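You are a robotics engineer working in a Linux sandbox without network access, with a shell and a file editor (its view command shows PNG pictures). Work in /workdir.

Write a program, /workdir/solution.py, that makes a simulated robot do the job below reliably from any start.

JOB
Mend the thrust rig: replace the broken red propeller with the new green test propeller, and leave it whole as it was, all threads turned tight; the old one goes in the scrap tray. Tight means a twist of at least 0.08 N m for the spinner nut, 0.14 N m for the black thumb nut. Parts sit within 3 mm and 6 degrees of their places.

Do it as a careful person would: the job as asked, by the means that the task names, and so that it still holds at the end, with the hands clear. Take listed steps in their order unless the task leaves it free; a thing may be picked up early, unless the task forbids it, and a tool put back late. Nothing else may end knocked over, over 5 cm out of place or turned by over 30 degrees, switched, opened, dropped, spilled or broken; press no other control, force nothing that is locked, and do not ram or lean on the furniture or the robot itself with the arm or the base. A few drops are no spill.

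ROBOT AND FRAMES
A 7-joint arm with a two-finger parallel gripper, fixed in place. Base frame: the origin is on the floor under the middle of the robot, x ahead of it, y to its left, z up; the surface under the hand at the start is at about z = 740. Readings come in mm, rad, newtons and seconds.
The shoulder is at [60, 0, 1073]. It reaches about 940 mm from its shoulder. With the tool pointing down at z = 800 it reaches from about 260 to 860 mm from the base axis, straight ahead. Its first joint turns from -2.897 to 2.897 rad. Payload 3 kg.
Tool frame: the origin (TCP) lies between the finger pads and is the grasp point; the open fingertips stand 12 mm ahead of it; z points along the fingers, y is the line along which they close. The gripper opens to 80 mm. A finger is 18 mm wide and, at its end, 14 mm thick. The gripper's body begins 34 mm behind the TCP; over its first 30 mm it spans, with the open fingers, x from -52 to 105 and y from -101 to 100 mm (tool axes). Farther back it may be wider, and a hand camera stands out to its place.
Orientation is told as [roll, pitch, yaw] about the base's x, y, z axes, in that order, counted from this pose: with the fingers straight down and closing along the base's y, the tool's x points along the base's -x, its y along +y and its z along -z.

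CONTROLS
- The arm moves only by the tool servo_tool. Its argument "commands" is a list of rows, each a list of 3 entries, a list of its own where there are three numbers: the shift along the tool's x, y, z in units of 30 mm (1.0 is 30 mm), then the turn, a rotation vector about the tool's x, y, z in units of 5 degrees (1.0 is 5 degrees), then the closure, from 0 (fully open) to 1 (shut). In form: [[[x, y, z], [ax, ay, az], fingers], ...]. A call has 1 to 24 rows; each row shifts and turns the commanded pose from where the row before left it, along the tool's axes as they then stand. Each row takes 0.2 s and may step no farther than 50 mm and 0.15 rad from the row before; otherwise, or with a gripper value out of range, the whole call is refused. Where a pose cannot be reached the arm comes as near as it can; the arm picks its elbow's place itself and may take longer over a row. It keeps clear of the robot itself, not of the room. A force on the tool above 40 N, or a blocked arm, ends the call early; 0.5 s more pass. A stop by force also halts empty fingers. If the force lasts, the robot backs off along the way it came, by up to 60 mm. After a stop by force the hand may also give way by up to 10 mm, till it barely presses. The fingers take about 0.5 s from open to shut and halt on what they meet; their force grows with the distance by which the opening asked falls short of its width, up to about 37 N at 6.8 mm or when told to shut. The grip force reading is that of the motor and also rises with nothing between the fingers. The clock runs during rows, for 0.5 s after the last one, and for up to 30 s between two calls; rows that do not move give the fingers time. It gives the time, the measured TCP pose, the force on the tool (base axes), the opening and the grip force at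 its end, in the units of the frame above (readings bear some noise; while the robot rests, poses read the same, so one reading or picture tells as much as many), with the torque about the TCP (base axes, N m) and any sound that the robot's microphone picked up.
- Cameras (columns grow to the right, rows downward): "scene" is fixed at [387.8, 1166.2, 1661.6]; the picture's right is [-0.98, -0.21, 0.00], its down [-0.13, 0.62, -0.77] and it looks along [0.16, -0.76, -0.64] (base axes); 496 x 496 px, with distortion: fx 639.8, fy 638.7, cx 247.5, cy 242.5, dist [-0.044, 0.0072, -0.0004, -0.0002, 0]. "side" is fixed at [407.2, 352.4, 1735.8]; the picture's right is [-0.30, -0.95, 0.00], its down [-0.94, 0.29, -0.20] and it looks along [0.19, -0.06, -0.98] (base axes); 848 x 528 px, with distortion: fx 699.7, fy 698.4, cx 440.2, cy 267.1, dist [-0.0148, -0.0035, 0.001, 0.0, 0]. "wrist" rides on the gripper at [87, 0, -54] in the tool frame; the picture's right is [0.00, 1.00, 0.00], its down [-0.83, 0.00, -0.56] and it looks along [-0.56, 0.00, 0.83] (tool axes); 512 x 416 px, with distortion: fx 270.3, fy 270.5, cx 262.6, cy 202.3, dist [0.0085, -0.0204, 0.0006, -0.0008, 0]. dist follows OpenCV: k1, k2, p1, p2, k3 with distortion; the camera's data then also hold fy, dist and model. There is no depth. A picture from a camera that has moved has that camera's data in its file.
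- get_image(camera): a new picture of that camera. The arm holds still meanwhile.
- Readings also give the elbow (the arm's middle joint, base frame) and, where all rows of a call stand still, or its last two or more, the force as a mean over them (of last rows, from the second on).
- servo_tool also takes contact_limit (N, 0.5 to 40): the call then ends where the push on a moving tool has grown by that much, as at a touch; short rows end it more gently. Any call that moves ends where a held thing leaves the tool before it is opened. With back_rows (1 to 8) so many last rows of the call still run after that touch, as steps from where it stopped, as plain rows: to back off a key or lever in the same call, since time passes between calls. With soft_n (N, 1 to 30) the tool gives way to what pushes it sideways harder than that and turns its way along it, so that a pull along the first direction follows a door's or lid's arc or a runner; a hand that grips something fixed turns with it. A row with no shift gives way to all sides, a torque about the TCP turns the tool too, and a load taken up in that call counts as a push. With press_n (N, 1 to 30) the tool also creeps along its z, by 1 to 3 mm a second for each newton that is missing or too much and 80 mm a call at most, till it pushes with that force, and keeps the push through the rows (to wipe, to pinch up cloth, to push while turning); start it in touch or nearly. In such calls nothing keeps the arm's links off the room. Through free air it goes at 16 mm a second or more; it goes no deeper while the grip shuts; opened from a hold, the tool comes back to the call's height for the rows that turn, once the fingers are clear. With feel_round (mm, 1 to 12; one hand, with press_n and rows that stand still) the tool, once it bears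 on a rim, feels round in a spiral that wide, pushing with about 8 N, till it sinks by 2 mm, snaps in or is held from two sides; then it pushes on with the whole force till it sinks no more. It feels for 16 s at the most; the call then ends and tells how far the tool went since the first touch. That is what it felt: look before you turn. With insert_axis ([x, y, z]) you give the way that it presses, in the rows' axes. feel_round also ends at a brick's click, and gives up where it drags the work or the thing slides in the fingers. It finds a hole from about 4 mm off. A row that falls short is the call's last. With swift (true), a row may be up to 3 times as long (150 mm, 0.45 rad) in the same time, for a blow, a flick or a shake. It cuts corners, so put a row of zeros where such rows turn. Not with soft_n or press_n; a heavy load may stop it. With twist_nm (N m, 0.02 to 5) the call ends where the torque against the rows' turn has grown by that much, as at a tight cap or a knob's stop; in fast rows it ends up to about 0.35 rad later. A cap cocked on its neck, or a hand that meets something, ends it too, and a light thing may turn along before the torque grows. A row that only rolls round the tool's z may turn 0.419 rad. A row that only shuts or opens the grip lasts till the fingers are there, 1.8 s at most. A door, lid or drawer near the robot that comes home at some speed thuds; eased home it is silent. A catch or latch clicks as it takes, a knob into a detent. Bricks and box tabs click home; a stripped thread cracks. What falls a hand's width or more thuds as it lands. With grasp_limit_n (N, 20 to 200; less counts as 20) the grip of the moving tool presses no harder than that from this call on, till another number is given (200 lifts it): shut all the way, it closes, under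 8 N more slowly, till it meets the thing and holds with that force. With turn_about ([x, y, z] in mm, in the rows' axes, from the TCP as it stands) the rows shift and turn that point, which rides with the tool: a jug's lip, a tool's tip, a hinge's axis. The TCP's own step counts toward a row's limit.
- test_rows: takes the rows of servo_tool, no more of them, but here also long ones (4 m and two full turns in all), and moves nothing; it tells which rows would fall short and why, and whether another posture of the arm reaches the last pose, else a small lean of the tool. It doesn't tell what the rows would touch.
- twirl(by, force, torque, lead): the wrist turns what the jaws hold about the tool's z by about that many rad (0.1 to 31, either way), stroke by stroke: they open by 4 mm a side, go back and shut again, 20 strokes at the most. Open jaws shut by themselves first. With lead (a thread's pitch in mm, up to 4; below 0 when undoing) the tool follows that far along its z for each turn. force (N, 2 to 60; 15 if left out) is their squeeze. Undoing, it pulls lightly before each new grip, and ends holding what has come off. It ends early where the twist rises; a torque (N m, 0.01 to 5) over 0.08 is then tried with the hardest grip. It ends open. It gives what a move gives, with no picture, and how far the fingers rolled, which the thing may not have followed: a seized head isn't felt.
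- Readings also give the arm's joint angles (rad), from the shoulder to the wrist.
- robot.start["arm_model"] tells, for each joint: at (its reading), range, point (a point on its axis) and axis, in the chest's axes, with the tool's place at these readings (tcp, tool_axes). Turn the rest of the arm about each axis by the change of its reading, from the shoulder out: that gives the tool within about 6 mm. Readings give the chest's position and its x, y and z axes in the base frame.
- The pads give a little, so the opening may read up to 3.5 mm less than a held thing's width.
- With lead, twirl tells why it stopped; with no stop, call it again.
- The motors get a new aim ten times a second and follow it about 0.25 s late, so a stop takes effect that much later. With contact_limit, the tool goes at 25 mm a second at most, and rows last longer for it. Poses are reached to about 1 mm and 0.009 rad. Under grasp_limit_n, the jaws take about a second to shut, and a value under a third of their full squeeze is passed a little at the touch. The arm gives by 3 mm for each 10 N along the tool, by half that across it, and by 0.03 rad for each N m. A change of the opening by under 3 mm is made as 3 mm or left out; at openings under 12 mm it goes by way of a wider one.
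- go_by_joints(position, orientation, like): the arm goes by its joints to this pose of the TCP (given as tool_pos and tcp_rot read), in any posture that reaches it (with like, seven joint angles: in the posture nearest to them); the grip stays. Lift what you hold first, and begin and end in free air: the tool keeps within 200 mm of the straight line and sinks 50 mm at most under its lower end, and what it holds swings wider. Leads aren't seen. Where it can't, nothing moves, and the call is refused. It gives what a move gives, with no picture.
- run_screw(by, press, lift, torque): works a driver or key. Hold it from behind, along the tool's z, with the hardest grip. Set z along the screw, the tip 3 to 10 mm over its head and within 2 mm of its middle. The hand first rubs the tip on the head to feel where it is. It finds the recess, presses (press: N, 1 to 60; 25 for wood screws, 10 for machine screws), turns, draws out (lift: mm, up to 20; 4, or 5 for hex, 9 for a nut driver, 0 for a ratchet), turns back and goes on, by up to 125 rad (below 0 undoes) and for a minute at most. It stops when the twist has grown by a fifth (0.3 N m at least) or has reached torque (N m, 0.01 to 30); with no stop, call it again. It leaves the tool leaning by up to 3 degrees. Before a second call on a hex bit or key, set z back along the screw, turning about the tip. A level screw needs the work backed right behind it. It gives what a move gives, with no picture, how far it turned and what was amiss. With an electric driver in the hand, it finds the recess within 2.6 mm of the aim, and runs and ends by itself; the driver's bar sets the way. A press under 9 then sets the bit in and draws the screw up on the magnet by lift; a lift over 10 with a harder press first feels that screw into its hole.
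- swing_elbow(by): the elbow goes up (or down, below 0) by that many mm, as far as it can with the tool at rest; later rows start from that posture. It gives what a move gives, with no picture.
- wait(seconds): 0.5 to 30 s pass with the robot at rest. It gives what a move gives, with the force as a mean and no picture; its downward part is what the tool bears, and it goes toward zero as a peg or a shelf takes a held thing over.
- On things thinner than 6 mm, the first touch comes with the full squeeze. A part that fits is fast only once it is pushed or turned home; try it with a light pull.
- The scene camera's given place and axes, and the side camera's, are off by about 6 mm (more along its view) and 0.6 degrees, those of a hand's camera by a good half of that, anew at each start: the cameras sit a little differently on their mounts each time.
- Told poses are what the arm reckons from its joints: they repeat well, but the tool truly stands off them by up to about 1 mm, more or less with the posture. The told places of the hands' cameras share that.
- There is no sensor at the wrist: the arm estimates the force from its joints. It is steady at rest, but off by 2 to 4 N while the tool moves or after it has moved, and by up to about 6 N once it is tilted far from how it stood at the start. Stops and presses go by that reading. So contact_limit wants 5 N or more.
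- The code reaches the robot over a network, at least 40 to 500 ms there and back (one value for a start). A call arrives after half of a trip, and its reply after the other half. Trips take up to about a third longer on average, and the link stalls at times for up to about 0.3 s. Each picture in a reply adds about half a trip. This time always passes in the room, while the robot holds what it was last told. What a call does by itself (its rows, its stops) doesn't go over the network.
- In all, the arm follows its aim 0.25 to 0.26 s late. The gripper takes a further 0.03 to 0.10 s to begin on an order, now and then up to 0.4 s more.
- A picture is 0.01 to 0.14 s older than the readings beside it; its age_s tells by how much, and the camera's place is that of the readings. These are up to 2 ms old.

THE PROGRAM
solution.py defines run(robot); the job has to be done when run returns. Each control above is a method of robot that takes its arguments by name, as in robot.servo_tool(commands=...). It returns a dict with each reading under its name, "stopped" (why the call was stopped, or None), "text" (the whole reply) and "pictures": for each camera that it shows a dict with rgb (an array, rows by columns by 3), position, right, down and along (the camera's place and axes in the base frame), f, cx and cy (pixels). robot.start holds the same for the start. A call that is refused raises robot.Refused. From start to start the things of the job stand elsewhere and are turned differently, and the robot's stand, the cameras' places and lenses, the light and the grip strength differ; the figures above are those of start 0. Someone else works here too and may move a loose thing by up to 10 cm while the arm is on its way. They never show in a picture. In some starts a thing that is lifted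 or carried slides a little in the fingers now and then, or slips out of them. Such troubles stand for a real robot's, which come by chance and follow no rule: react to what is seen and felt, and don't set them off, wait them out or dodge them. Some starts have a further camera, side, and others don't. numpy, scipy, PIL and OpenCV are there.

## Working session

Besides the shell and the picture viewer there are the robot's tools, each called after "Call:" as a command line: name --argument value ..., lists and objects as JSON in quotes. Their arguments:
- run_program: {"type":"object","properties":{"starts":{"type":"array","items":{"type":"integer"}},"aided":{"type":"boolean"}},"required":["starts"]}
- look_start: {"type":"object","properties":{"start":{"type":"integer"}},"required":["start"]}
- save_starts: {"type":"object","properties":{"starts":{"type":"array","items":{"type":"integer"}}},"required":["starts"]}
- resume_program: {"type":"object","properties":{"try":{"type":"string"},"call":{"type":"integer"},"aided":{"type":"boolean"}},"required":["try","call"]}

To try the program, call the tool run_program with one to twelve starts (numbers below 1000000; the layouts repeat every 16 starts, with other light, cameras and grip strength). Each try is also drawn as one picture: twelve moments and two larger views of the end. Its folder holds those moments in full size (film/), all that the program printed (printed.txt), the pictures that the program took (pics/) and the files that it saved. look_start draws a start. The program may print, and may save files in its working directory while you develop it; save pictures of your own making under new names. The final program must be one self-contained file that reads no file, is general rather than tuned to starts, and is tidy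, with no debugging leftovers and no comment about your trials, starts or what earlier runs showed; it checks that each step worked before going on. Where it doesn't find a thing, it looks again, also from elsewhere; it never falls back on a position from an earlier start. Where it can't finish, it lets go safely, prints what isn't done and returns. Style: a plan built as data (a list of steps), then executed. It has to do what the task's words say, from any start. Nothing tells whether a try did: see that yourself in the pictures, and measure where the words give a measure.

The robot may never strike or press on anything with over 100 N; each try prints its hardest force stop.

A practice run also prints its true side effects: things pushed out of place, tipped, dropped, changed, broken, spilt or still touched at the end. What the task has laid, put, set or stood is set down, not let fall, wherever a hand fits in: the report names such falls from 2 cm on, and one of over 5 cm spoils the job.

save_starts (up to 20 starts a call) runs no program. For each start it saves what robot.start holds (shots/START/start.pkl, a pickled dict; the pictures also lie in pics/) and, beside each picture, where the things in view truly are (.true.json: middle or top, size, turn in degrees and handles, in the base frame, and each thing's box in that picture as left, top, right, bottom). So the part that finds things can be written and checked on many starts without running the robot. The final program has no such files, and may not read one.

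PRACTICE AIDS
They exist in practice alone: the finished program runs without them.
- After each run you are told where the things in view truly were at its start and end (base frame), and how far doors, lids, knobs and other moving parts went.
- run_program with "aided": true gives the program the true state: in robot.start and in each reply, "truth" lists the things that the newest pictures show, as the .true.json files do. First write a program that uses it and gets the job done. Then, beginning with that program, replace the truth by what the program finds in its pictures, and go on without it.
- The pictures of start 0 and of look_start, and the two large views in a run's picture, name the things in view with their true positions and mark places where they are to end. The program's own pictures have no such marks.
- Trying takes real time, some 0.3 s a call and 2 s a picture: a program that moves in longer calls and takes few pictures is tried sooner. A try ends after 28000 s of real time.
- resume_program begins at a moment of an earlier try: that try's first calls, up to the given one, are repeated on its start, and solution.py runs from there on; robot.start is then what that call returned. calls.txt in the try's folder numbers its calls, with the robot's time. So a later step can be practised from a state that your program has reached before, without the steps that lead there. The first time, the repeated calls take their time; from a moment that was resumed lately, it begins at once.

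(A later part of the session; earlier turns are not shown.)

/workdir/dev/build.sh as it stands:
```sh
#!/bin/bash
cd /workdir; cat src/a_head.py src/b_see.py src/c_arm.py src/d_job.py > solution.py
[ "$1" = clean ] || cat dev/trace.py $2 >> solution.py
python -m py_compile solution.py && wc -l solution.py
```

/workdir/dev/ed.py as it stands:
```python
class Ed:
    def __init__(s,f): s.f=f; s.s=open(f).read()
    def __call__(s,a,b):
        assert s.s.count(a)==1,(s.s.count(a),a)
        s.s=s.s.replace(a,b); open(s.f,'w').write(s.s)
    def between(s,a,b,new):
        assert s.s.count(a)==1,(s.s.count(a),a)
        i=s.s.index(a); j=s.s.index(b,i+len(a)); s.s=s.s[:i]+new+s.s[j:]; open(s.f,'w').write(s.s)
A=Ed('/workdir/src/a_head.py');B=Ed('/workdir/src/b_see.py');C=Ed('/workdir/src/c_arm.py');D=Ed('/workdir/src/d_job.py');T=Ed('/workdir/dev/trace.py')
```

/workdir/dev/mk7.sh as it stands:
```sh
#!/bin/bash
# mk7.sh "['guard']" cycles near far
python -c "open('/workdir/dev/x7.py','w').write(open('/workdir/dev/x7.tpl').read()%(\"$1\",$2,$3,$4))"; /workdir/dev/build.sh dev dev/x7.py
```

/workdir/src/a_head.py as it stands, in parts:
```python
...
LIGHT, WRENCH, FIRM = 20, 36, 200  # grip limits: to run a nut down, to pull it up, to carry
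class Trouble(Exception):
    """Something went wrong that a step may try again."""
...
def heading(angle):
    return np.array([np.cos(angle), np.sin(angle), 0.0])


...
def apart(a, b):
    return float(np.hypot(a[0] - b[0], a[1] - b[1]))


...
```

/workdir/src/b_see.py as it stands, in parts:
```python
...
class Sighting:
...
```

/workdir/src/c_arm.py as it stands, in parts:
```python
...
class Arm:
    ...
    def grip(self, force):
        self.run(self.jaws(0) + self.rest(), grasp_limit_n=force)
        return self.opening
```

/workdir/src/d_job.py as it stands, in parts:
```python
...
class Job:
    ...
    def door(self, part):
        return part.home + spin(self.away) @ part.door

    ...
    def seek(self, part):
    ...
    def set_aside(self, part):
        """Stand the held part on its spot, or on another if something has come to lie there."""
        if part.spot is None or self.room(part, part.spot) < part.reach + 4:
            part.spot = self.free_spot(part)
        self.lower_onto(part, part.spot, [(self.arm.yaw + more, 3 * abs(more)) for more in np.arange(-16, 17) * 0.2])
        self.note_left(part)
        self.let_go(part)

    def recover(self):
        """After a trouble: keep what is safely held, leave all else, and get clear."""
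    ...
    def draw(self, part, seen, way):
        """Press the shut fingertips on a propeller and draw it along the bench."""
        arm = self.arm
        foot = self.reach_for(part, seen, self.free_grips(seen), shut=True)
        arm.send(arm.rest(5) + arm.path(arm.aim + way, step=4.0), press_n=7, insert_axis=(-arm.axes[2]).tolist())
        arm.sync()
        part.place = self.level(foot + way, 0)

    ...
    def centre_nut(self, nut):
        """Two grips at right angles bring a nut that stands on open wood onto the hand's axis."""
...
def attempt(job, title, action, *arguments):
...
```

```bash
cd /workdir && cp -r src keep/src_030 && python - <<'E'
exec(open('dev/ed.py').read())
D('''        if not 1.5 < self.arm.grip(LIGHT if part.colour else FIRM) < part.wide + 10:
            raise Trouble(f'the jaws did not get the {part.name}')
''','''        if not 1.5 < self.arm.grip(LIGHT if part.colour else FIRM) < part.wide + 10:
            if apart(seen.place, self.rig.place) < 120:
                self.recover()
                self.draw(part, self.seek(part))
            raise Trouble(f'the jaws did not get the {part.name}')
''')
D('''    def draw(self, part, seen, way):
        """Press the shut fingertips on a propeller and draw it along the bench."""
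        arm = self.arm
''','''    def draw(self, part, seen, way=None):
        """Press the shut fingertips on a part and draw it along, by `way` or else onto the wood before the rig."""
        arm, back = self.arm, heading(self.away)
        way = back * (np.dot(self.rig.place - seen.place, back) - 160) if way is None else way
''')
D('''        back = heading(self.away)
        for _ in range(4):
            if part.at_home and not self.held:''','''        for _ in range(4):
            if part.at_home and not self.held:''')
D('''self.draw(part, seen, back * np.dot(self.door(part) - seen.place - back * 10, back))''','''self.draw(part, seen)''')
D('''for place, _, _ in self.vain_grips) < 4:''','''for place, _, _ in self.vain_grips) < 6:''')
E
sed -i 's/attempt(job, .stand %d. % n, Job.centre_nut, part); attempt(job, .aside., Job.set_aside, part)/attempt(job, "stand %d" % n, lambda j, p: (j.centre_nut(p), j.set_aside(p)), part)/' dev/x7.tpl; grep -n stand dev/x7.tpl; dev/mk7.sh "['spinner nut']" 6 12 120
```

```text
27:        if part.tight: attempt(job, 'stand %%d' %% n, Job.centre_nut, part); attempt(job, 'aside', Job.set_aside, part)
1903 solution.py
```

```bash
cd /workdir && python - <<'E'
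s=open('dev/x7.tpl').read()
s=s.replace("attempt(job, 'stand %%d' %% n, Job.centre_nut, part); attempt(job, 'aside', Job.set_aside, part)","attempt(job, 'stand %%d' %% n, lambda j, p: (j.centre_nut(p), j.set_aside(p)), part)")
open('dev/x7.tpl','w').write(s)
E
dev/mk7.sh "['spinner nut']" 6 12 120; grep -n stand dev/x7.py
```

```text
1903 solution.py
27:        if part.tight: attempt(job, 'stand %d' % n, lambda j, p: (j.centre_nut(p), j.set_aside(p)), part)
```

Call:
run_program --starts '[16,17,18,19,20,21,22,23,24,25,27,28]' --aided true

```text
start 16: the program ran to its end; ended at 969 s after 519 calls; force stops 0; side effects: none; picture: runs/031_start16/film.png
truly, at the start (base frame, mm): green test propeller middle [540.0, 96.0, 762.0], turned -78.0 degrees; propeller guard middle [625.0, 412.0, 850.0], turned -90.0 degrees; spinner nut middle [625.0, 412.0, 826.0], turned -90.0 degrees; black thumb nut middle [625.0, 330.0, 850.0], turned -90.0 degrees; black thumb nut middle [625.0, 494.0, 850.0], turned -90.0 degrees; broken red propeller middle [634.0, 418.0, 811.0], turned -145.0 degrees; scrap tray top [686.0, 221.0, 744.0], turned 92.0 degrees
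truly, at the end (base frame, mm): green test propeller middle [540.0, 96.0, 762.0], turned -78.0 degrees; propeller guard middle [415.0, 584.0, 751.0], turned -90.0 degrees; spinner nut middle [600.0, 404.0, 758.0], turned -172.0 degrees; black thumb nut middle [476.0, 255.0, 746.0], turned -177.0 degrees; black thumb nut middle [405.0, 316.0, 746.0], turned -178.0 degrees; broken red propeller middle [634.0, 418.0, 811.0], turned -145.0 degrees; scrap tray top [686.0, 221.0, 744.0], turned 92.0 degrees; timer battery middle [550.0, 640.0, 751.0], turned -82.0 degrees; scrap tray middle [686.0, 221.0, 755.0], turned 92.0 degrees; timer cover middle [698.0, 642.0, 758.0], turned 0.0 degrees; propeller peg middle [540.0, 96.0, 753.0], turned -78.0 degrees; thrust rig leaflet middle [899.0, 291.0, 873.0], turned -97.0 degrees
DROP 0 spinner nut [-47.   1. 104.] [([-47, 2, 18], -180, 0)]
recover 0: the jaws did not get the spinner nut
recover 0: there is no room for the hand at the spinner nut
recover 0: there is no room for the hand at the spinner nut
recover 0: there is no room for the hand at the spinner nut
recover 0: the jaws did not get the spinner nut
recover 0: there is no room for the hand at the spinner nut
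recover 0: the jaws did not get the spinner nut
recover 0: there is no room for the hand at the spinner nut
Stopped at "drops": GiveUp('8 tries failed').
Not done: drops.

start 17: the program ran to its end; ended at 1048 s after 624 calls; force stops 0; side effects: none; picture: runs/031_start17/film.png
truly, at the start (base frame, mm): green test propeller middle [681.0, 66.0, 762.0], turned -111.0 degrees; propeller guard middle [675.0, 412.0, 850.0], turned -90.0 degrees; spinner nut middle [675.0, 412.0, 826.0], turned -90.0 degrees; black thumb nut middle [675.0, 330.0, 850.0], turned -90.0 degrees; black thumb nut middle [675.0, 494.0, 850.0], turned -90.0 degrees; broken red propeller middle [684.0, 418.0, 811.0], turned -145.0 degrees; scrap tray top [579.0, 241.0, 744.0], turned -177.0 degrees; propeller peg middle [681.0, 66.0, 753.0], turned -111.0 degrees; scrap tray middle [579.0, 241.0, 755.0], turned -177.0 degrees
truly, at the end (base frame, mm): green test propeller middle [681.0, 66.0, 762.0], turned -111.0 degrees; propeller guard middle [462.0, 583.0, 751.0], turned -90.0 degrees; spinner nut middle [647.0, 400.0, 758.0], turned 106.0 degrees; black thumb nut middle [444.0, 328.0, 746.0], turned -179.0 degrees; black thumb nut middle [411.0, 430.0, 746.0], turned 180.0 degrees; broken red propeller middle [684.0, 418.0, 811.0], turned -145.0 degrees; scrap tray top [579.0, 241.0, 744.0], turned -177.0 degrees; scrap tray middle [579.0, 241.0, 755.0], turned -177.0 degrees; timer battery middle [600.0, 640.0, 751.0], turned -82.0 degrees; timer cover middle [748.0, 642.0, 758.0], turned 0.0 degrees; thrust rig leaflet middle [913.0, 318.0, 873.0], turned -79.0 degrees; propeller peg middle [681.0, 66.0, 753.0], turned -111.0 degrees
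DROP 0 spinner nut [-60.  -0. 104.] [([-59, 0, 17], 139, 0)]
  ok 113 s [([-249, -178, 9], 145, 0)]
DROP 1 spinner nut [-85.  -0.  65.] [([-85, 1, 9], 109, 0)]
recover 1: stopped in row 5: the held thing left the tool; the commanded pose is now the measured one
  ok 133 s [([-247, -175, 9], 115, 0)]
DROP 2 spinner nut [-48.   0. 105.] [([-49, 0, 17], 80, 0)]
recover 2: there is no room for the hand at the spinner nut
recover 2: there is no room for the hand at the spinner nut
recover 2: there is no room for the hand at the spinner nut
recover 2: there is no room for the hand at the spinner nut
recover 2: there is no room for the hand at the spinner nut
recover 2: there is no room for the hand at the spinner nut
recover 2: there is no room for the hand at the spinner nut
recover 2: there is no room for the hand at the spinner nut
Stopped at "drops": GiveUp('8 tries failed').
Not done: drops.

start 18: the program ran to its end; ended at 1542 s after 755 calls; force stops 1, the hardest at 40 N; side effects: none; picture: runs/031_start18/film.png
truly, at the start (base frame, mm): green test propeller middle [630.0, 231.0, 762.0], turned -81.0 degrees; propeller guard middle [725.0, 412.0, 850.0], turned -90.0 degrees; spinner nut middle [725.0, 412.0, 826.0], turned -90.0 degrees; black thumb nut middle [725.0, 330.0, 850.0], turned -90.0 degrees; black thumb nut middle [725.0, 494.0, 850.0], turned -90.0 degrees; broken red propeller middle [734.0, 418.0, 811.0], turned -145.0 degrees; scrap tray top [790.0, 90.0, 744.0], turned -90.0 degrees
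truly, at the end (base frame, mm): green test propeller middle [630.0, 231.0, 762.0], turned -80.0 degrees; propeller guard middle [502.0, 581.0, 751.0], turned -91.0 degrees; spinner nut middle [611.0, 160.0, 747.0], turned 81.0 degrees; black thumb nut middle [526.0, 304.0, 746.0], turned -179.0 degrees; black thumb nut middle [461.0, 388.0, 746.0], turned -61.0 degrees; broken red propeller middle [734.0, 418.0, 811.0], turned -145.0 degrees; scrap tray top [790.0, 90.0, 744.0], turned -90.0 degrees; propeller peg middle [630.0, 231.0, 753.0], turned -81.0 degrees; scrap tray middle [790.0, 90.0, 755.0], turned -90.0 degrees; timer battery middle [650.0, 640.0, 751.0], turned -82.0 degrees; thrust rig leaflet middle [991.0, 320.0, 873.0], turned -83.0 degrees
take off the far thumb nut: stopped in row 19: the held thing left the tool; the commanded pose is now the measured one
take: the spinner nut is not where it was seen
DROP 0 spinner nut [-57.  -0. 103.] [([-57, -1, 17], 130, 0)]
  ok 128 s [([-227, -196, 9], 128, 0)]
DROP 1 spinner nut [-94.  -1.  66.] [([-94, -1, 9], 87, 0)]
  ok 126 s [([-226, -197, 9], 89, 0)]
DROP 2 spinner nut [-87.  -0.  66.] [([-80, -7, 6], -9, 122)]
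recover 2: stopped in row 2: the force on the tool passed its limit at 40 N (the readings are from after the stop); the commanded pose is now the measured one
stand 2: the spinner nut did not come to stand
stand 2: the spinner nut did not come to stand
stand 2: the spinner nut slipped from the fingers
stand 2: there is no room for the hand at the spinner nut
stand 2: there is no room for the hand at the spinner nut
stand 2: there is no room for the hand at the spinner nut
stand 2: there is no room for the hand at the spinner nut
stand 2: there is no room for the hand at the spinner nut
standing down: there is no room for the hand at the spinner nut
standing down: there is no room for the hand at the spinner nut
Stopped at "drops": GiveUp('8 tries failed').
Not done: drops.

start 19: the program ran to its end; ended at 2264 s after 1211 calls; force stops 0; side effects: none; picture: runs/031_start19/film.png
truly, at the start (base frame, mm): green test propeller middle [508.0, 259.0, 762.0], turned -116.0 degrees; propeller guard middle [675.0, 462.0, 850.0], turned -90.0 degrees; spinner nut middle [675.0, 462.0, 826.0], turned -90.0 degrees; black thumb nut middle [675.0, 380.0, 850.0], turned -90.0 degrees; black thumb nut middle [675.0, 544.0, 850.0], turned -90.0 degrees; broken red propeller middle [684.0, 468.0, 811.0], turned -145.0 degrees; scrap tray top [740.0, 140.0, 744.0], turned -90.0 degrees
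truly, at the end (base frame, mm): green test propeller middle [508.0, 259.0, 762.0], turned -116.0 degrees; propeller guard middle [435.0, 622.0, 751.0], turned -90.0 degrees; spinner nut middle [642.0, 459.0, 758.0], turned 83.0 degrees; black thumb nut middle [449.0, 373.0, 746.0], turned -178.0 degrees; black thumb nut middle [408.0, 462.0, 746.0], turned -49.0 degrees; broken red propeller middle [683.0, 470.0, 811.0], turned -134.0 degrees; scrap tray top [740.0, 140.0, 744.0], turned -90.0 degrees
DROP 0 spinner nut [-94.   1.  67.] [([-86, -37, 7], -52, 90)]
  ok 254 s [([-67, -292, 9], 131, 0)]
DROP 1 spinner nut [-113.   -0.   32.] [([-114, -7, 9], 54, 0)]
  ok 101 s [([-67, -293, 9], 62, 0)]
DROP 2 spinner nut [-66.  -1. 103.] [([-67, -1, 17], -17, 0)]
  ok 118 s [([-67, -293, 9], -20, 0)]
DROP 3 spinner nut [-27.  -0. 108.] [([-32, 18, 15], 176, 90)]
  ok 263 s [([-68, -292, 9], 169, 0)]
carry stopped in row 12: the held thing left the tool; the commanded pose is now the measured one
DROP 5 spinner nut [-43.   1. 104.] [([-44, 1, 17], 86, 0)]
recover 5: the jaws did not get the spinner nut
recover 5: the jaws did not get the spinner nut
recover 5: the jaws did not get the spinner nut
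recover 5: the spinner nut is not to be seen
recover 5: the spinner nut is not to be seen
recover 5: the spinner nut is not to be seen
recover 5: the spinner nut is not to be seen
recover 5: the spinner nut is not to be seen
Stopped at "drops": GiveUp('8 tries failed').
Not done: drops.

start 20: the program ran to its end; ended at 2019 s after 872 calls; force stops 6, the hardest at 40 N; side effects: none; picture: runs/031_start20/film.png
truly, at the start (base frame, mm): green test propeller middle [528.0, 253.0, 762.0], turned -72.0 degrees; propeller guard middle [675.0, 462.0, 850.0], turned -90.0 degrees; spinner nut middle [675.0, 462.0, 826.0], turned -90.0 degrees; black thumb nut middle [675.0, 380.0, 850.0], turned -90.0 degrees; black thumb nut middle [675.0, 544.0, 850.0], turned -90.0 degrees; broken red propeller middle [684.0, 468.0, 811.0], turned -145.0 degrees; scrap tray top [740.0, 140.0, 744.0], turned -90.0 degrees; propeller peg middle [528.0, 253.0, 753.0], turned -72.0 degrees
truly, at the end (base frame, mm): green test propeller middle [528.0, 253.0, 762.0], turned -72.0 degrees; propeller guard middle [440.0, 621.0, 751.0], turned -89.0 degrees; spinner nut middle [410.0, 282.0, 748.0], turned -75.0 degrees; black thumb nut middle [462.0, 361.0, 746.0], turned -174.0 degrees; black thumb nut middle [410.0, 438.0, 746.0], turned -87.0 degrees; broken red propeller middle [684.0, 468.0, 811.0], turned -144.0 degrees; scrap tray top [740.0, 140.0, 744.0], turned -90.0 degrees; propeller peg middle [528.0, 253.0, 753.0], turned -72.0 degrees
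DROP 0 spinner nut [-96.  -0.  66.] [([-97, -1, 9], 148, 0)]
  ok 122 s [([-273, -172, 9], 138, 0)]
DROP 1 spinner nut [-22.   1. 111.] [([-149, -62, 7], -98, 90)]
  ok 240 s [([-273, -172, 9], -92, 0)]
take: the fingers felt nothing where they should
DROP 2 spinner nut [-63.  -0. 104.] [([-17, 63, 15], -40, 90)]
stand 2: stopped in row 21: the force on the tool passed its limit at 40 N (the readings are from after the stop); the commanded pose is now the measured one
stand 2: stopped in row 21: the force on the tool passed its limit at 40 N (the readings are from after the stop); the commanded pose is now the measured one
stand 2: stopped in row 21: the force on the tool passed its limit at 40 N (the readings are from after the stop); the commanded pose is now the measured one
stand 2: stopped in row 21: the force on the tool changed by as much as was asked; the commanded pose now lies on the row's line, as far along as the tool got
stand 2: stopped in row 21: the force on the tool passed its limit at 40 N (the readings are from after the stop); the commanded pose is now the measured one
stand 2: stopped in row 20: the force on the tool changed by as much as was asked; the commanded pose now lies on the row's line, as far along as the tool got
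stand 2: stopped in row 20: the force on the tool passed its limit at 40 N (the readings are from after the stop); the commanded pose is now the measured one
stand 2: stopped in row 20: the force on the tool passed its limit at 40 N (the readings are from after the stop); the commanded pose is now the measured one
Stopped at "drops": GiveUp('8 tries failed').
Not done: drops.

start 21: the program ran to its end; ended at 1351 s after 684 calls; force stops 1, the hardest at 40 N; side effects: none; picture: runs/031_start21/film.png
truly, at the start (base frame, mm): green test propeller middle [651.0, 120.0, 762.0], turned -92.0 degrees; propeller guard middle [725.0, 412.0, 850.0], turned -90.0 degrees; spinner nut middle [725.0, 412.0, 826.0], turned -90.0 degrees; black thumb nut middle [725.0, 330.0, 850.0], turned -90.0 degrees; black thumb nut middle [725.0, 494.0, 850.0], turned -90.0 degrees; broken red propeller middle [734.0, 418.0, 811.0], turned -145.0 degrees; scrap tray top [790.0, 90.0, 744.0], turned -90.0 degrees
truly, at the end (base frame, mm): green test propeller middle [651.0, 120.0, 762.0], turned -92.0 degrees; propeller guard middle [501.0, 244.0, 751.0], turned -90.0 degrees; spinner nut middle [694.0, 411.0, 758.0], turned 168.0 degrees; black thumb nut middle [549.0, 537.0, 746.0], turned -180.0 degrees; black thumb nut middle [478.0, 475.0, 746.0], turned -78.0 degrees; broken red propeller middle [734.0, 418.0, 811.0], turned -145.0 degrees; scrap tray top [790.0, 90.0, 744.0], turned -90.0 degrees; timer battery middle [650.0, 640.0, 751.0], turned -82.0 degrees; timer cover middle [798.0, 642.0, 758.0], turned 0.0 degrees; propeller peg middle [651.0, 120.0, 753.0], turned -92.0 degrees; scrap tray middle [790.0, 90.0, 755.0], turned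 -90.0 degrees; thrust rig leaflet middle [993.0, 225.0, 873.0], turned -81.0 degrees
DROP 0 spinner nut [-114.    0.   32.] [([-113, 1, 9], 167, 0)]
  ok 124 s [([-287, -21, 9], 166, 0)]
DROP 1 spinner nut [-117.    0.   32.] [([-117, 0, 9], 161, 0)]
  ok 124 s [([-287, -21, 9], 163, 0)]
DROP 2 spinner nut [-109.    0.   32.] [([-108, 0, 9], 159, 0)]
  ok 124 s [([-288, -21, 9], 173, 0)]
DROP 3 spinner nut [-31.  -1. 109.] [([-31, -1, 17], 168, 0)]
recover 3: there is no room for the hand at the spinner nut
recover 3: there is no room for the hand at the spinner nut
recover 3: there is no room for the hand at the spinner nut
recover 3: there is no room for the hand at the spinner nut
recover 3: there is no room for the hand at the spinner nut
recover 3: there is no room for the hand at the spinner nut
recover 3: there is no room for the hand at the spinner nut
recover 3: there is no room for the hand at the spinner nut
Stopped at "drops": GiveUp('8 tries failed').
Not done: drops.

start 22: the program ran to its end; ended at 746 s after 381 calls; force stops 0; side effects: none; picture: runs/031_start22/film.png
truly, at the start (base frame, mm): green test propeller middle [660.0, 73.0, 762.0], turned -91.0 degrees; propeller guard middle [725.0, 412.0, 850.0], turned -90.0 degrees; spinner nut middle [725.0, 412.0, 826.0], turned -90.0 degrees; black thumb nut middle [725.0, 330.0, 850.0], turned -90.0 degrees; black thumb nut middle [725.0, 494.0, 850.0], turned -90.0 degrees; broken red propeller middle [734.0, 418.0, 811.0], turned -145.0 degrees; scrap tray top [790.0, 90.0, 744.0], turned -90.0 degrees
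truly, at the end (base frame, mm): propeller guard middle [551.0, 230.0, 751.0], turned -90.0 degrees; spinner nut middle [696.0, 401.0, 758.0], turned -176.0 degrees; black thumb nut middle [549.0, 537.0, 746.0], turned -178.0 degrees; black thumb nut middle [477.0, 474.0, 746.0], turned -177.0 degrees; broken red propeller middle [734.0, 418.0, 811.0], turned -145.0 degrees; scrap tray top [790.0, 90.0, 744.0], turned -90.0 degrees; timer battery middle [650.0, 640.0, 751.0], turned -82.0 degrees; timer cover middle [798.0, 642.0, 758.0], turned 0.0 degrees; scrap tray middle [790.0, 90.0, 755.0], turned -90.0 degrees; thrust rig leaflet middle [1030.0, 345.0, 873.0], turned -89.0 degrees
DROP 0 spinner nut [-47.   0. 104.] [([-48, 0, 16], -175, 0)]
recover 0: there is no room for the hand at the spinner nut
recover 0: there is no room for the hand at the spinner nut
recover 0: there is no room for the hand at the spinner nut
recover 0: there is no room for the hand at the spinner nut
recover 0: there is no room for the hand at the spinner nut
recover 0: there is no room for the hand at the spinner nut
recover 0: there is no room for the hand at the spinner nut
recover 0: there is no room for the hand at the spinner nut
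Stopped at "drops": GiveUp('8 tries failed').
Not done: drops.

start 23: the program ran to its end; ended at 1306 s after 741 calls; force stops 0; side effects: none; picture: runs/031_start23/film.png
truly, at the start (base frame, mm): green test propeller middle [595.0, 191.0, 762.0], turned -122.0 degrees; propeller guard middle [675.0, 462.0, 850.0], turned -90.0 degrees; spinner nut middle [675.0, 462.0, 826.0], turned -90.0 degrees; black thumb nut middle [675.0, 380.0, 850.0], turned -90.0 degrees; black thumb nut middle [675.0, 544.0, 850.0], turned -90.0 degrees; broken red propeller middle [684.0, 468.0, 811.0], turned -145.0 degrees; scrap tray top [729.0, 216.0, 744.0], turned -102.0 degrees
truly, at the end (base frame, mm): green test propeller middle [595.0, 191.0, 762.0], turned -122.0 degrees; propeller guard middle [435.0, 621.0, 751.0], turned -90.0 degrees; spinner nut middle [414.0, 467.0, 748.0], turned -165.0 degrees; black thumb nut middle [529.0, 305.0, 746.0], turned -175.0 degrees; black thumb nut middle [455.0, 369.0, 746.0], turned -66.0 degrees; broken red propeller middle [684.0, 468.0, 811.0], turned -145.0 degrees; scrap tray top [729.0, 216.0, 744.0], turned -102.0 degrees; propeller peg middle [595.0, 191.0, 753.0], turned -122.0 degrees; timer battery middle [600.0, 690.0, 751.0], turned -82.0 degrees
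DROP 0 spinner nut [-66.  -0. 105.] [([-66, 1, 18], 171, 0)]
  ok 114 s [([-269, -1, 10], 171, 0)]
DROP 1 spinner nut [-95.   0.  65.] [([-96, 1, 10], 168, 0)]
  ok 97 s [([-268, -1, 10], 170, 0)]
DROP 2 spinner nut [-71.   1.  74.] [([-105, -56, 8], -110, 90)]
stand 2: the fingers felt nothing where they should
stand 2: the jaws did not get the spinner nut
stand 2: the jaws did not get the spinner nut
stand 2: the fingers felt nothing where they should
stand 2: the fingers felt nothing where they should
stand 2: the fingers felt nothing where they should
stand 2: the fingers felt nothing where they should
stand 2: the fingers felt nothing where they should
Stopped at "drops": GiveUp('8 tries failed').
Not done: drops.

start 24: the program ran to its end; ended at 2164 s after 997 calls; force stops 3, the hardest at 40 N; side effects: none; picture: runs/031_start24/film.png
truly, at the start (base frame, mm): green test propeller middle [593.0, 330.0, 762.0], turned -79.0 degrees; propeller guard middle [433.0, 592.0, 850.0], turned -45.0 degrees; spinner nut middle [433.0, 592.0, 826.0], turned -45.0 degrees; black thumb nut middle [491.0, 534.0, 850.0], turned -45.0 degrees; black thumb nut middle [375.0, 650.0, 850.0], turned -45.0 degrees; broken red propeller middle [435.0, 603.0, 811.0], turned -100.0 degrees; scrap tray top [707.0, 410.0, 744.0], turned -45.0 degrees
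truly, at the end (base frame, mm): green test propeller middle [593.0, 330.0, 762.0], turned -79.0 degrees; propeller guard middle [160.0, 565.0, 751.0], turned -45.0 degrees; spinner nut middle [428.0, 613.0, 755.0], turned 114.0 degrees; black thumb nut middle [397.0, 380.0, 746.0], turned -134.0 degrees; black thumb nut middle [306.0, 371.0, 746.0], turned -139.0 degrees; broken red propeller middle [433.0, 603.0, 811.0], turned -92.0 degrees; scrap tray top [707.0, 410.0, 744.0], turned -45.0 degrees; timer battery middle [219.0, 700.0, 751.0], turned -37.0 degrees; timer cover middle [322.0, 806.0, 758.0], turned 45.0 degrees; thrust rig leaflet middle [717.0, 733.0, 873.0], turned -46.0 degrees; propeller peg middle [593.0, 330.0, 753.0], turned -79.0 degrees; scrap tray middle [707.0, 410.0, 755.0], turned -45.0 degrees
DROP 0 spinner nut [-70.   0. 103.] [([-70, 1, 17], -177, 0)]
  ok 133 s [([-269, 25, 9], -179, 0)]
DROP 1 spinner nut [-56.   1. 103.] [([-57, 1, 17], -172, 0)]
  ok 132 s [([-269, 27, 9], -168, 0)]
DROP 2 spinner nut [-66.   0. 104.] [([-65, 0, 17], -162, 0)]
  ok 137 s [([-269, 25, 9], -168, 0)]
DROP 3 spinner nut [-77.   1.  65.] [([-156, 3, 6], -38, 121)]
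recover 3: stopped in row 1: the force on the tool passed its limit at 40 N (the readings are from after the stop); the commanded pose is now the measured one
stand 3: the spinner nut did not come to stand
  ok 326 s [([-178, -218, 9], -188, 0)]
DROP 4 spinner nut [-57.   0. 105.] [([-59, 1, 17], 123, 0)]
  ok 146 s [([-178, -218, 9], 122, 0)]
DROP 5 spinner nut [-14.  -1. 110.] [([-29, 38, 14], -131, 121)]
recover 5: stopped in row 2: the force on the tool passed its limit at 40 N (the readings are from after the stop); the commanded pose is now the measured one
recover 5: there is no room for the hand at the spinner nut
recover 5: stopped in row 21: the force on the tool changed by as much as was asked; the commanded pose now lies on the row's line, as far along as the tool got
recover 5: stopped in row 22: the force on the tool changed by as much as was asked; the commanded pose now lies on the row's line, as far along as the tool got
recover 5: stopped in row 21: the force on the tool changed by as much as was asked; the commanded pose now lies on the row's line, as far along as the tool got
recover 5: there is no room for the hand at the spinner nut
recover 5: stopped in row 22: the force on the tool changed by as much as was asked; the commanded pose now lies on the row's line, as far along as the tool got
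recover 5: stopped in row 19: the force on the tool passed its limit at 40 N (the readings are from after the stop); the commanded pose is now the measured one
Stopped at "drops": GiveUp('8 tries failed').
Not done: drops.

start 25: the program ran to its end; ended at 1653 s after 827 calls; force stops 1, the hardest at 40 N; side effects: none; picture: runs/031_start25/film.png
truly, at the start (base frame, mm): green test propeller middle [499.0, 103.0, 762.0], turned -96.0 degrees; propeller guard middle [625.0, 362.0, 850.0], turned -90.0 degrees; spinner nut middle [625.0, 362.0, 826.0], turned -90.0 degrees; black thumb nut middle [625.0, 280.0, 850.0], turned -90.0 degrees; black thumb nut middle [625.0, 444.0, 850.0], turned -90.0 degrees; broken red propeller middle [634.0, 368.0, 811.0], turned -145.0 degrees; scrap tray top [690.0, 40.0, 744.0], turned -90.0 degrees; timer battery middle [550.0, 590.0, 751.0], turned -82.0 degrees
truly, at the end (base frame, mm): green test propeller middle [499.0, 103.0, 762.0], turned -96.0 degrees; propeller guard middle [412.0, 533.0, 751.0], turned -90.0 degrees; spinner nut middle [600.0, 353.0, 758.0], turned 148.0 degrees; black thumb nut middle [450.0, 238.0, 746.0], turned -179.0 degrees; black thumb nut middle [376.0, 300.0, 746.0], turned 178.0 degrees; broken red propeller middle [634.0, 368.0, 811.0], turned -145.0 degrees; scrap tray top [690.0, 40.0, 744.0], turned -90.0 degrees; timer battery middle [550.0, 590.0, 751.0], turned -82.0 degrees; propeller peg middle [499.0, 103.0, 753.0], turned -96.0 degrees; timer cover middle [698.0, 592.0, 758.0], turned 0.0 degrees; thrust rig leaflet middle [907.0, 288.0, 873.0], turned -95.0 degrees; scrap tray middle [690.0, 40.0, 755.0], turned -90.0 degrees
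carry stopped in row 11: the held thing left the tool; the commanded pose is now the measured one
take: the jaws did not get the spinner nut
DROP 1 spinner nut [-118.   -0.   32.] [([-118, 2, 9], 180, 0)]
  ok 109 s [([-277, 23, 9], -180, 0)]
carry stopped in row 11: the held thing left the tool; the commanded pose is now the measured one
DROP 3 spinner nut [-42.  -0. 104.] [([-42, 0, 17], -164, 0)]
recover 3: the jaws did not get the spinner nut
recover 3: stopped in row 1: the force on the tool passed its limit at 40 N (the readings are from after the stop); the commanded pose is now the measured one
recover 3: the jaws did not get the spinner nut
recover 3: the jaws did not get the spinner nut
recover 3: there is no room for the hand at the spinner nut
recover 3: there is no room for the hand at the spinner nut
recover 3: the jaws did not get the spinner nut
recover 3: there is no room for the hand at the spinner nut
Stopped at "drops": GiveUp('8 tries failed').
Not done: drops.

start 27: the program ran to its end; ended at 2265 s after 1054 calls; force stops 0; side effects: none; picture: runs/031_start27/film.png
truly, at the start (base frame, mm): green test propeller middle [522.0, 187.0, 762.0], turned -116.0 degrees; propeller guard middle [625.0, 412.0, 850.0], turned -90.0 degrees; spinner nut middle [625.0, 412.0, 826.0], turned -90.0 degrees; black thumb nut middle [625.0, 330.0, 850.0], turned -90.0 degrees; black thumb nut middle [625.0, 494.0, 850.0], turned -90.0 degrees; broken red propeller middle [634.0, 418.0, 811.0], turned -145.0 degrees; scrap tray top [690.0, 90.0, 744.0], turned -90.0 degrees; propeller peg middle [522.0, 187.0, 753.0], turned -116.0 degrees
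truly, at the end (base frame, mm): green test propeller middle [522.0, 187.0, 762.0], turned -116.0 degrees; propeller guard middle [412.0, 583.0, 751.0], turned -90.0 degrees; spinner nut middle [592.0, 413.0, 758.0], turned -161.0 degrees; black thumb nut middle [442.0, 301.0, 746.0], turned 179.0 degrees; black thumb nut middle [368.0, 364.0, 746.0], turned -156.0 degrees; broken red propeller middle [634.0, 418.0, 811.0], turned -145.0 degrees; scrap tray top [690.0, 90.0, 744.0], turned -90.0 degrees
take off the far thumb nut: stopped in row 21: the held thing left the tool; the commanded pose is now the measured one
DROP 0 spinner nut [-56.   0. 103.] [([-57, 0, 17], 173, 0)]
  ok 130 s [([-296, 36, 9], 165, 0)]
DROP 1 spinner nut [-97.   1.  65.] [([-99, 3, 9], 171, 0)]
  ok 128 s [([-296, 36, 9], 170, 0)]
DROP 2 spinner nut [-69.  -0. 104.] [([-71, 1, 17], 175, 0)]
  ok 138 s [([-296, 36, 9], -151, 0)]
DROP 3 spinner nut [-63.  -1. 104.] [([-64, -1, 17], -144, 0)]
  ok 147 s [([-296, 38, 9], -165, 0)]
DROP 4 spinner nut [-35.   1. 110.] [([-35, 0, 17], -159, 0)]
recover 4: the jaws did not get the spinner nut
recover 4: the jaws did not get the spinner nut
recover 4: stopped in row 21: the force on the tool changed by as much as was asked; the commanded pose now lies on the row's line, as far along as the tool got
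recover 4: the spinner nut is not to be seen
recover 4: the spinner nut is not to be seen
recover 4: the spinner nut is not to be seen
recover 4: the spinner nut is not to be seen
recover 4: the spinner nut is not to be seen
Stopped at "drops": GiveUp('8 tries failed').
Not done: drops.

start 28: the program ran to its end; ended at 659 s after 401 calls; force stops 0; side effects: none; picture: runs/031_start28/film.png
truly, at the start (base frame, mm): green test propeller middle [573.0, 35.0, 762.0], turned -60.0 degrees; propeller guard middle [675.0, 362.0, 850.0], turned -90.0 degrees; spinner nut middle [675.0, 362.0, 826.0], turned -90.0 degrees; black thumb nut middle [675.0, 280.0, 850.0], turned -90.0 degrees; black thumb nut middle [675.0, 444.0, 850.0], turned -90.0 degrees; broken red propeller middle [684.0, 368.0, 811.0], turned -145.0 degrees; scrap tray top [740.0, 40.0, 744.0], turned -90.0 degrees; timer battery middle [600.0, 590.0, 751.0], turned -82.0 degrees
truly, at the end (base frame, mm): green test propeller middle [573.0, 35.0, 762.0], turned -60.0 degrees; propeller guard middle [462.0, 534.0, 751.0], turned -90.0 degrees; spinner nut middle [643.0, 362.0, 758.0], turned 154.0 degrees; black thumb nut middle [607.0, 158.0, 746.0], turned 179.0 degrees; black thumb nut middle [528.0, 205.0, 746.0], turned -178.0 degrees; broken red propeller middle [684.0, 368.0, 811.0], turned -145.0 degrees; scrap tray top [740.0, 40.0, 744.0], turned -90.0 degrees; timer battery middle [600.0, 590.0, 751.0], turned -82.0 degrees; timer cover middle [748.0, 592.0, 758.0], turned 0.0 degrees; thrust rig leaflet middle [920.0, 237.0, 873.0], turned -90.0 degrees; propeller peg middle [573.0, 35.0, 753.0], turned -60.0 degrees; scrap tray middle [740.0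, 40.0, 755.0], turned -90.0 degrees
take: the jaws did not get the spinner nut
DROP 0 spinner nut [-32.   1. 109.] [([-32, 0, 17], 154, 0)]
recover 0: there is no room for the hand at the spinner nut
recover 0: there is no room for the hand at the spinner nut
recover 0: there is no room for the hand at the spinner nut
recover 0: there is no room for the hand at the spinner nut
recover 0: there is no room for the hand at the spinner nut
recover 0: there is no room for the hand at the spinner nut
recover 0: there is no room for the hand at the spinner nut
recover 0: there is no room for the hand at the spinner nut
Stopped at "drops": GiveUp('8 tries failed').
Not done: drops.
```

```bash
cd /workdir && cat > dev/lg.sh <<'E'
#!/bin/bash
# lg.sh run from to [pattern] [n] [skip]
sed -n "/$2/,/$3/p" /workdir/runs/$1/log.txt | sed 's/  */ /g;s/<take_off//;s/<screw_on//;s/Sighting(place=//g;s/, length=0.0, width=0.0//;s/\(\.[0-9][0-9]\)[0-9]\+/\1/g;s/stopped in row/STOP/;s/the force on the tool changed by.*/(contact)/;s/ q[-0-9.,]* / /;s/ Tz [-0-9.]*//;s/, eye=.*//;s/(the readings are.*//;s/<<lambda>//' | grep -E "${4:-grip|roomiest|= touch|= f|!!!|STOP|spinner}" | tail -n +${6:-1} | head -${5:-60} | cut -c1-190
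E
chmod +x dev/lg.sh; dev/lg.sh 031_start18 'DROPAT 2' 'Stopped' '' 90
```

```text
DROPAT 2 spinner nut [-87. -0. 66.] [([-80, -7, 6], -9, 122)]
 542 1086.7 v107 look<look_at<confirm wrist [('spinner n', [645, 405, 747], -9, 122)]
 = find_nuts [([638.92, 406.47, 755.9 ]), yaw=1.60, score=(1.0), length=(15.07), width=(4.30))]
 545 1090.0 v108 look<overviews<find_fallen wrist [('spinner n', [645, 405, 747], -9, 122)]
 = find_changes [([639.83, 407.65, 750.9 ]), yaw=0.0, score=0.17
 = roomiest (([638.18, 406.95, 761.46]), (2.56), ([-0.16, -0.25, 0. ]))
 551 1109.0 touch<reach_for<grab conta=5 [638.1 407.7 761.2] y2.57 [ -9.1 -14.6] F [-1. -2. 1.2] op 31.0 g 0.1 STOP 6: (contact)
 = touch 761.1
 554 1112.7 grip<grab<hold grasp=200 [638.2 410.6 767.9] y2.57 [ -8.7 -15.1] F [-3.8 -3.1 8.1] op 0.0 g 30.4 STOP 2: the force on the tool passed its limit at 40 N 
!!!! recover 2: STOP 2: the force on the tool passed its limit at 40 N 
 555 1112.7 v109 look wrist [('spinner n', [642, 404, 748], -13, 89)]
 560 1125.9 v110 look<look_at<confirm wrist [('spinner n', [642, 405, 748], -14, 90)]
 = find_nuts [([636.56, 406.43, 755.9 ]), yaw=1.58, score=(1.0), length=(22.99), width=(9.55))]
 563 1129.7 v111 look<overviews<find_fallen wrist [('spinner n', [642, 405, 748], -14, 90)]
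 = find_changes [([639.17, 405.92, 750.9 ]), yaw=0.0, score=0.27
 = roomiest (([634.62, 406.38, 757.02]), (3.16), ([ 0.02, -0.7 , -0. ]))
 = touch None
 571 1154.4 grip<grab<hold grasp=200 [634.6 407.4 755.4] y3.16 [ 1.1 -40.1] F [-1.3 -1. 2.5] op 21.3 g 38.9 
 572 1154.4 v112 look<grab<hold wrist [('spinner n', [642, 406, 749], -14, 98)]
 574 1156.5 v113 look<grab<hold wrist [('spinner n', [642, 407, 757], -14, 98)]
 = roomiest (([495.31, 215.71, 755.4 ]), (3.16), ([ 0.02, -0.7 , 0. ]))
 579 1173.6 touch<lower_onto<set_aside conta=5 [495.7 215.4 755.2] y3.16 [ 1.1 -40.1] F [-0.6 -0.5 -0.6] op 20.3 g 39.5 STOP 4: (contact)
 = touch 755.2
 582 1175.8 v114 look<set_aside wrist [('spinner n', [502, 215, 750], 3, 89), ('black thu', [526, 304, 746], -179, 0)]
 585 1180.6 v115 look<set_aside wrist [('spinner n', [501, 215, 748], 3, 90)]
 589 1195.6 v116 look<look_at<confirm wrist [('spinner n', [501, 215, 748], 3, 90)]
 = find_nuts [([498.54, 216.43, 755.9 ]), yaw=1.64, score=(1.0), length=(23.08), width=(16.72)), ([359.3 , 284.34, 755.9 ]), yaw=1.72, score=(0.60), length=(17.41), w
 594 1211.1 touch<feel_top<centre_nut conta=5 [499.9 216.5 768.1] y0.46 [0.1 0.1] F [-0.5 -1. 0.3] op 0.0 g 28.7 STOP 20: (contact)
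 = touch 768.0
 = feel_top 756.0
 603 1231.5 grip<stand_up<centre_nut grasp=20 [498.8 216.4 754.2] y0.06 [-0.4 -0.1] F [-1.1 -0.8 1.2] op 20.6 g 20.4 
 605 1235.8 grip<stand_up<centre_nut grasp=20 [499. 215.9 754. ] y0.85 [-0.2 -0.1] F [-0.4 -0.5 0.9] op 14.7 g 18.3 
 607 1239.5 grip<stand_up<centre_nut grasp=20 [508.5 226.7 754.3] y0.85 [-0.2 -0.1] F [-2.2 -1.3 0.4] op 14.7 g 19.8 
 611 1246.2 v117 look<look_at<confirm wrist [('spinner n', [504, 224, 748], -43, 90)]
 = find_nuts [([502.5 , 223.94, 755.9 ]), yaw=0.79, score=(1.0), length=(25.10), width=(15.60))]
 = roomiest (([502.5 , 223.94, 754.4 ]), (0.84), ([ 0.39, -0.35, 0. ]))
 = roomiest (([501.51, 222.82, 757.09]), (0.84), ([ 0.39, -0.35, 0. ]))
 = touch None
 622 1272.9 grip<grab<tip_over grasp=200 [500.2 221.6 757.4] y0.84 [ 22.4 -19.6] F [-1.8 -0. 0.2] op 14.7 g 38.9 
 623 1272.9 v118 look<grab<tip_over wrist [('spinner n', [503, 225, 751], -43, 90), ('black thu', [526, 304, 746], -179, 0)]
 625 1275.0 v119 look<grab<tip_over wrist [('spinner n', [502, 225, 758], -43, 90), ('black thu', [526, 304, 746], -179, 0)]
 = roomiest (([497.24, 215.82, 757.02]), (0.64), ([-0.42, 0.56, 0. ]))
 = touch 776.6
!!!! stand 2: the spinner nut did not come to stand
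 633 1292.0 v120 look wrist [('spinner n', [529, 253, 770], -42, 83), ('black thu', [526, 304, 746], -179, 0)]
 = free_spot [433.24 299.82 740.9 ]
 = roomiest (([433.24, 299.82, 757.02]), (0.82), ([-0.52, 0.47, 0. ]))
 = touch 797.8
!!!! stand 2: the spinner nut did not come to stand
 642 1306.3 v121 look wrist [('spinner n', [527, 258, 791], -42, 80), ('black thu', [526, 304, 746], -179, 0)]
 = free_spot [661.24 95.82 740.9 ]
 = roomiest (([661.24, 95.82, 757.02]), (3.42), ([ 0.2 , -0.67, 0. ]))
 647 1316.5 touch<lower_onto<set_aside conta=5 [529.6 248. 796.5] y1.00 [ 15. -10.6] F [-2. -0.3 0.8] op 0.0 g 30.4 out of reach, approached as far as the arm can: row 13 (row 13: joint 1, 6
 651 1327.1 touch<lower_onto<set_aside conta=5 [530.7 248.1 771.1] y1.00 [ 15.3 -10.9] F [ 0.1 -0.8 0.3] op 0.0 g 30.4 STOP 7: (contact)
 = touch 771.0
!!!! stand 2: the spinner nut slipped from the fingers
 654 1329.6 v122 look wrist [('spinner n', [531, 244, 747], -43, 121), ('black thu', [526, 304, 746], -179, 0)]
 662 1350.1 v123 look<look_at<confirm wrist [('spinner n', [531, 244, 747], -42, 121), ('black thu', [526, 304, 746], -179, 0)]
 = find_nuts [([530.32, 244.13, 755.9 ]), yaw=-2.59, score=(1.0), length=(19.89), width=(16.37))]
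 = roomiest (([530.32, 244.13, 754.4 ]), (0.62), ([ 0., -0., 0.]))
 = touch None
 670 1368.2 grip<grab<lay_free grasp=200 [530.3 244.4 752.9] y0.63 [ 0.1 -0.1] F [-2.6 -1.6 0.7] op 14.6 g 38.9 
 671 1368.2 v124 look<grab<lay_free wrist [('spinner n', [530, 244, 749], -42, 120), ('black thu', [526, 304, 746], -179, 0)]
 673 1370.3 v125 look<grab<lay_free wrist [('spinner n', [530, 244, 756], -42, 120), ('black thu', [526, 304, 746], -179, 0)]
 = roomiest (([661.36, 95.9 , 752.9 ]), (0.62), ([ 0., -0., 0.]))
 677 1385.8 touch<lower_onto<set_aside conta=5 [661.9 96.7 752.5] y0.63 [ 0.1 -0.1] F [-0.9 -0.4 1. ] op 14.6 g 38.8 STOP 8: (contact)
 = touch 752.4
 680 1388.0 v126 look<set_aside<lay_free wrist [('spinner n', [662, 97, 748], -42, 120)]
 683 1392.6 v127 look<set_aside<lay_free wrist [('spinner n', [662, 96, 747], -40, 121)]
 689 1403.0 v128 look<look_at<confirm wrist [('spinner n', [662, 96, 747], -40, 121)]
 = find_nuts [([660.92, 95.66, 755.9 ]), yaw=-2.67, score=(1.0), length=(19.67), width=(16.32))]
 694 1418.2 touch<feel_top<centre_nut conta=5 [662.2 95.2 771.2] y0.15 [-0.2 -0.1] F [-0.3 -0.4 2.2] op 0.0 g 26.7 STOP 18: (contact)
 = touch 771.1
 = feel_top 759.1
 703 1438.9 grip<stand_up<centre_nut grasp=20 [661.5 96. 754.1] y-0.23 [ 0.3 -0.4] F [-1.4 -0.8 0.9] op 17.9 g 18.1 
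 705 1443.2 grip<stand_up<centre_nut grasp=20 [661.8 96.6 754.1] y0.55 [ 0.2 -0. ] F [-0.7 -1. 1.4] op 14.7 g 19.7 
 707 1447.2 grip<stand_up<centre_nut grasp=20 [674.3 104. 754. ] y0.55 [ 0.2 -0.1] F [-0.3 -1.4 -0.5] op 0.0 g 29.8 
 711 1453.9 v129 look<look_at<confirm wrist [('spinner n', [655, 93, 747], -36, 121)]
 = find_nuts [([653.72, 93.76, 755.9 ]), yaw=-2.83, score=(1.0), length=(20.11), width=(16.50))]
 = roomiest (([653.72, 93.76, 754.4 ]), (-1.02), ([-0.45, -0.27, 0. ]))
 716 1468.6 grip<tip_over<stand_up grasp=20 [653.7 93.8 753.7] y0.54 [-0.1 0.1] F [-1.6 -0.8 1.9] op 15.2 g 19.7 
 720 1477.0 v130 look<look_at<confirm wrist [('spinner n', [652, 94, 747], 57, 121)]
 = find_nuts [([649.18, 94.45, 755.9 ]), yaw=-3.13, score=(1.0), length=(15.51), width=(14.48))]
 = roomiest (([648.41, 95.73, 757.09]), (-1.02), ([-0.45, -0.27, 0. ]))
 = touch None
 728 1500.3 grip<grab<tip_over grasp=200 [647.8 97.1 757.8] y-1.02 [-25.4 -15.6] F [-1. -0.8 1.6] op 15.0 g 38.8 
 729 1500.3 v131 look<grab<tip_over wrist [('spinner n', [650, 93, 749], 65, 122)]
 731 1502.4 v132 look<grab<tip_over wrist [('spinner n', [650, 92, 756], 65, 122)]
!!!! stand 2: there is no room for the hand at the spinner nut
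 732 1502.4 v133 look wrist [('spinner n', [650, 92, 756], 65, 122)]
```

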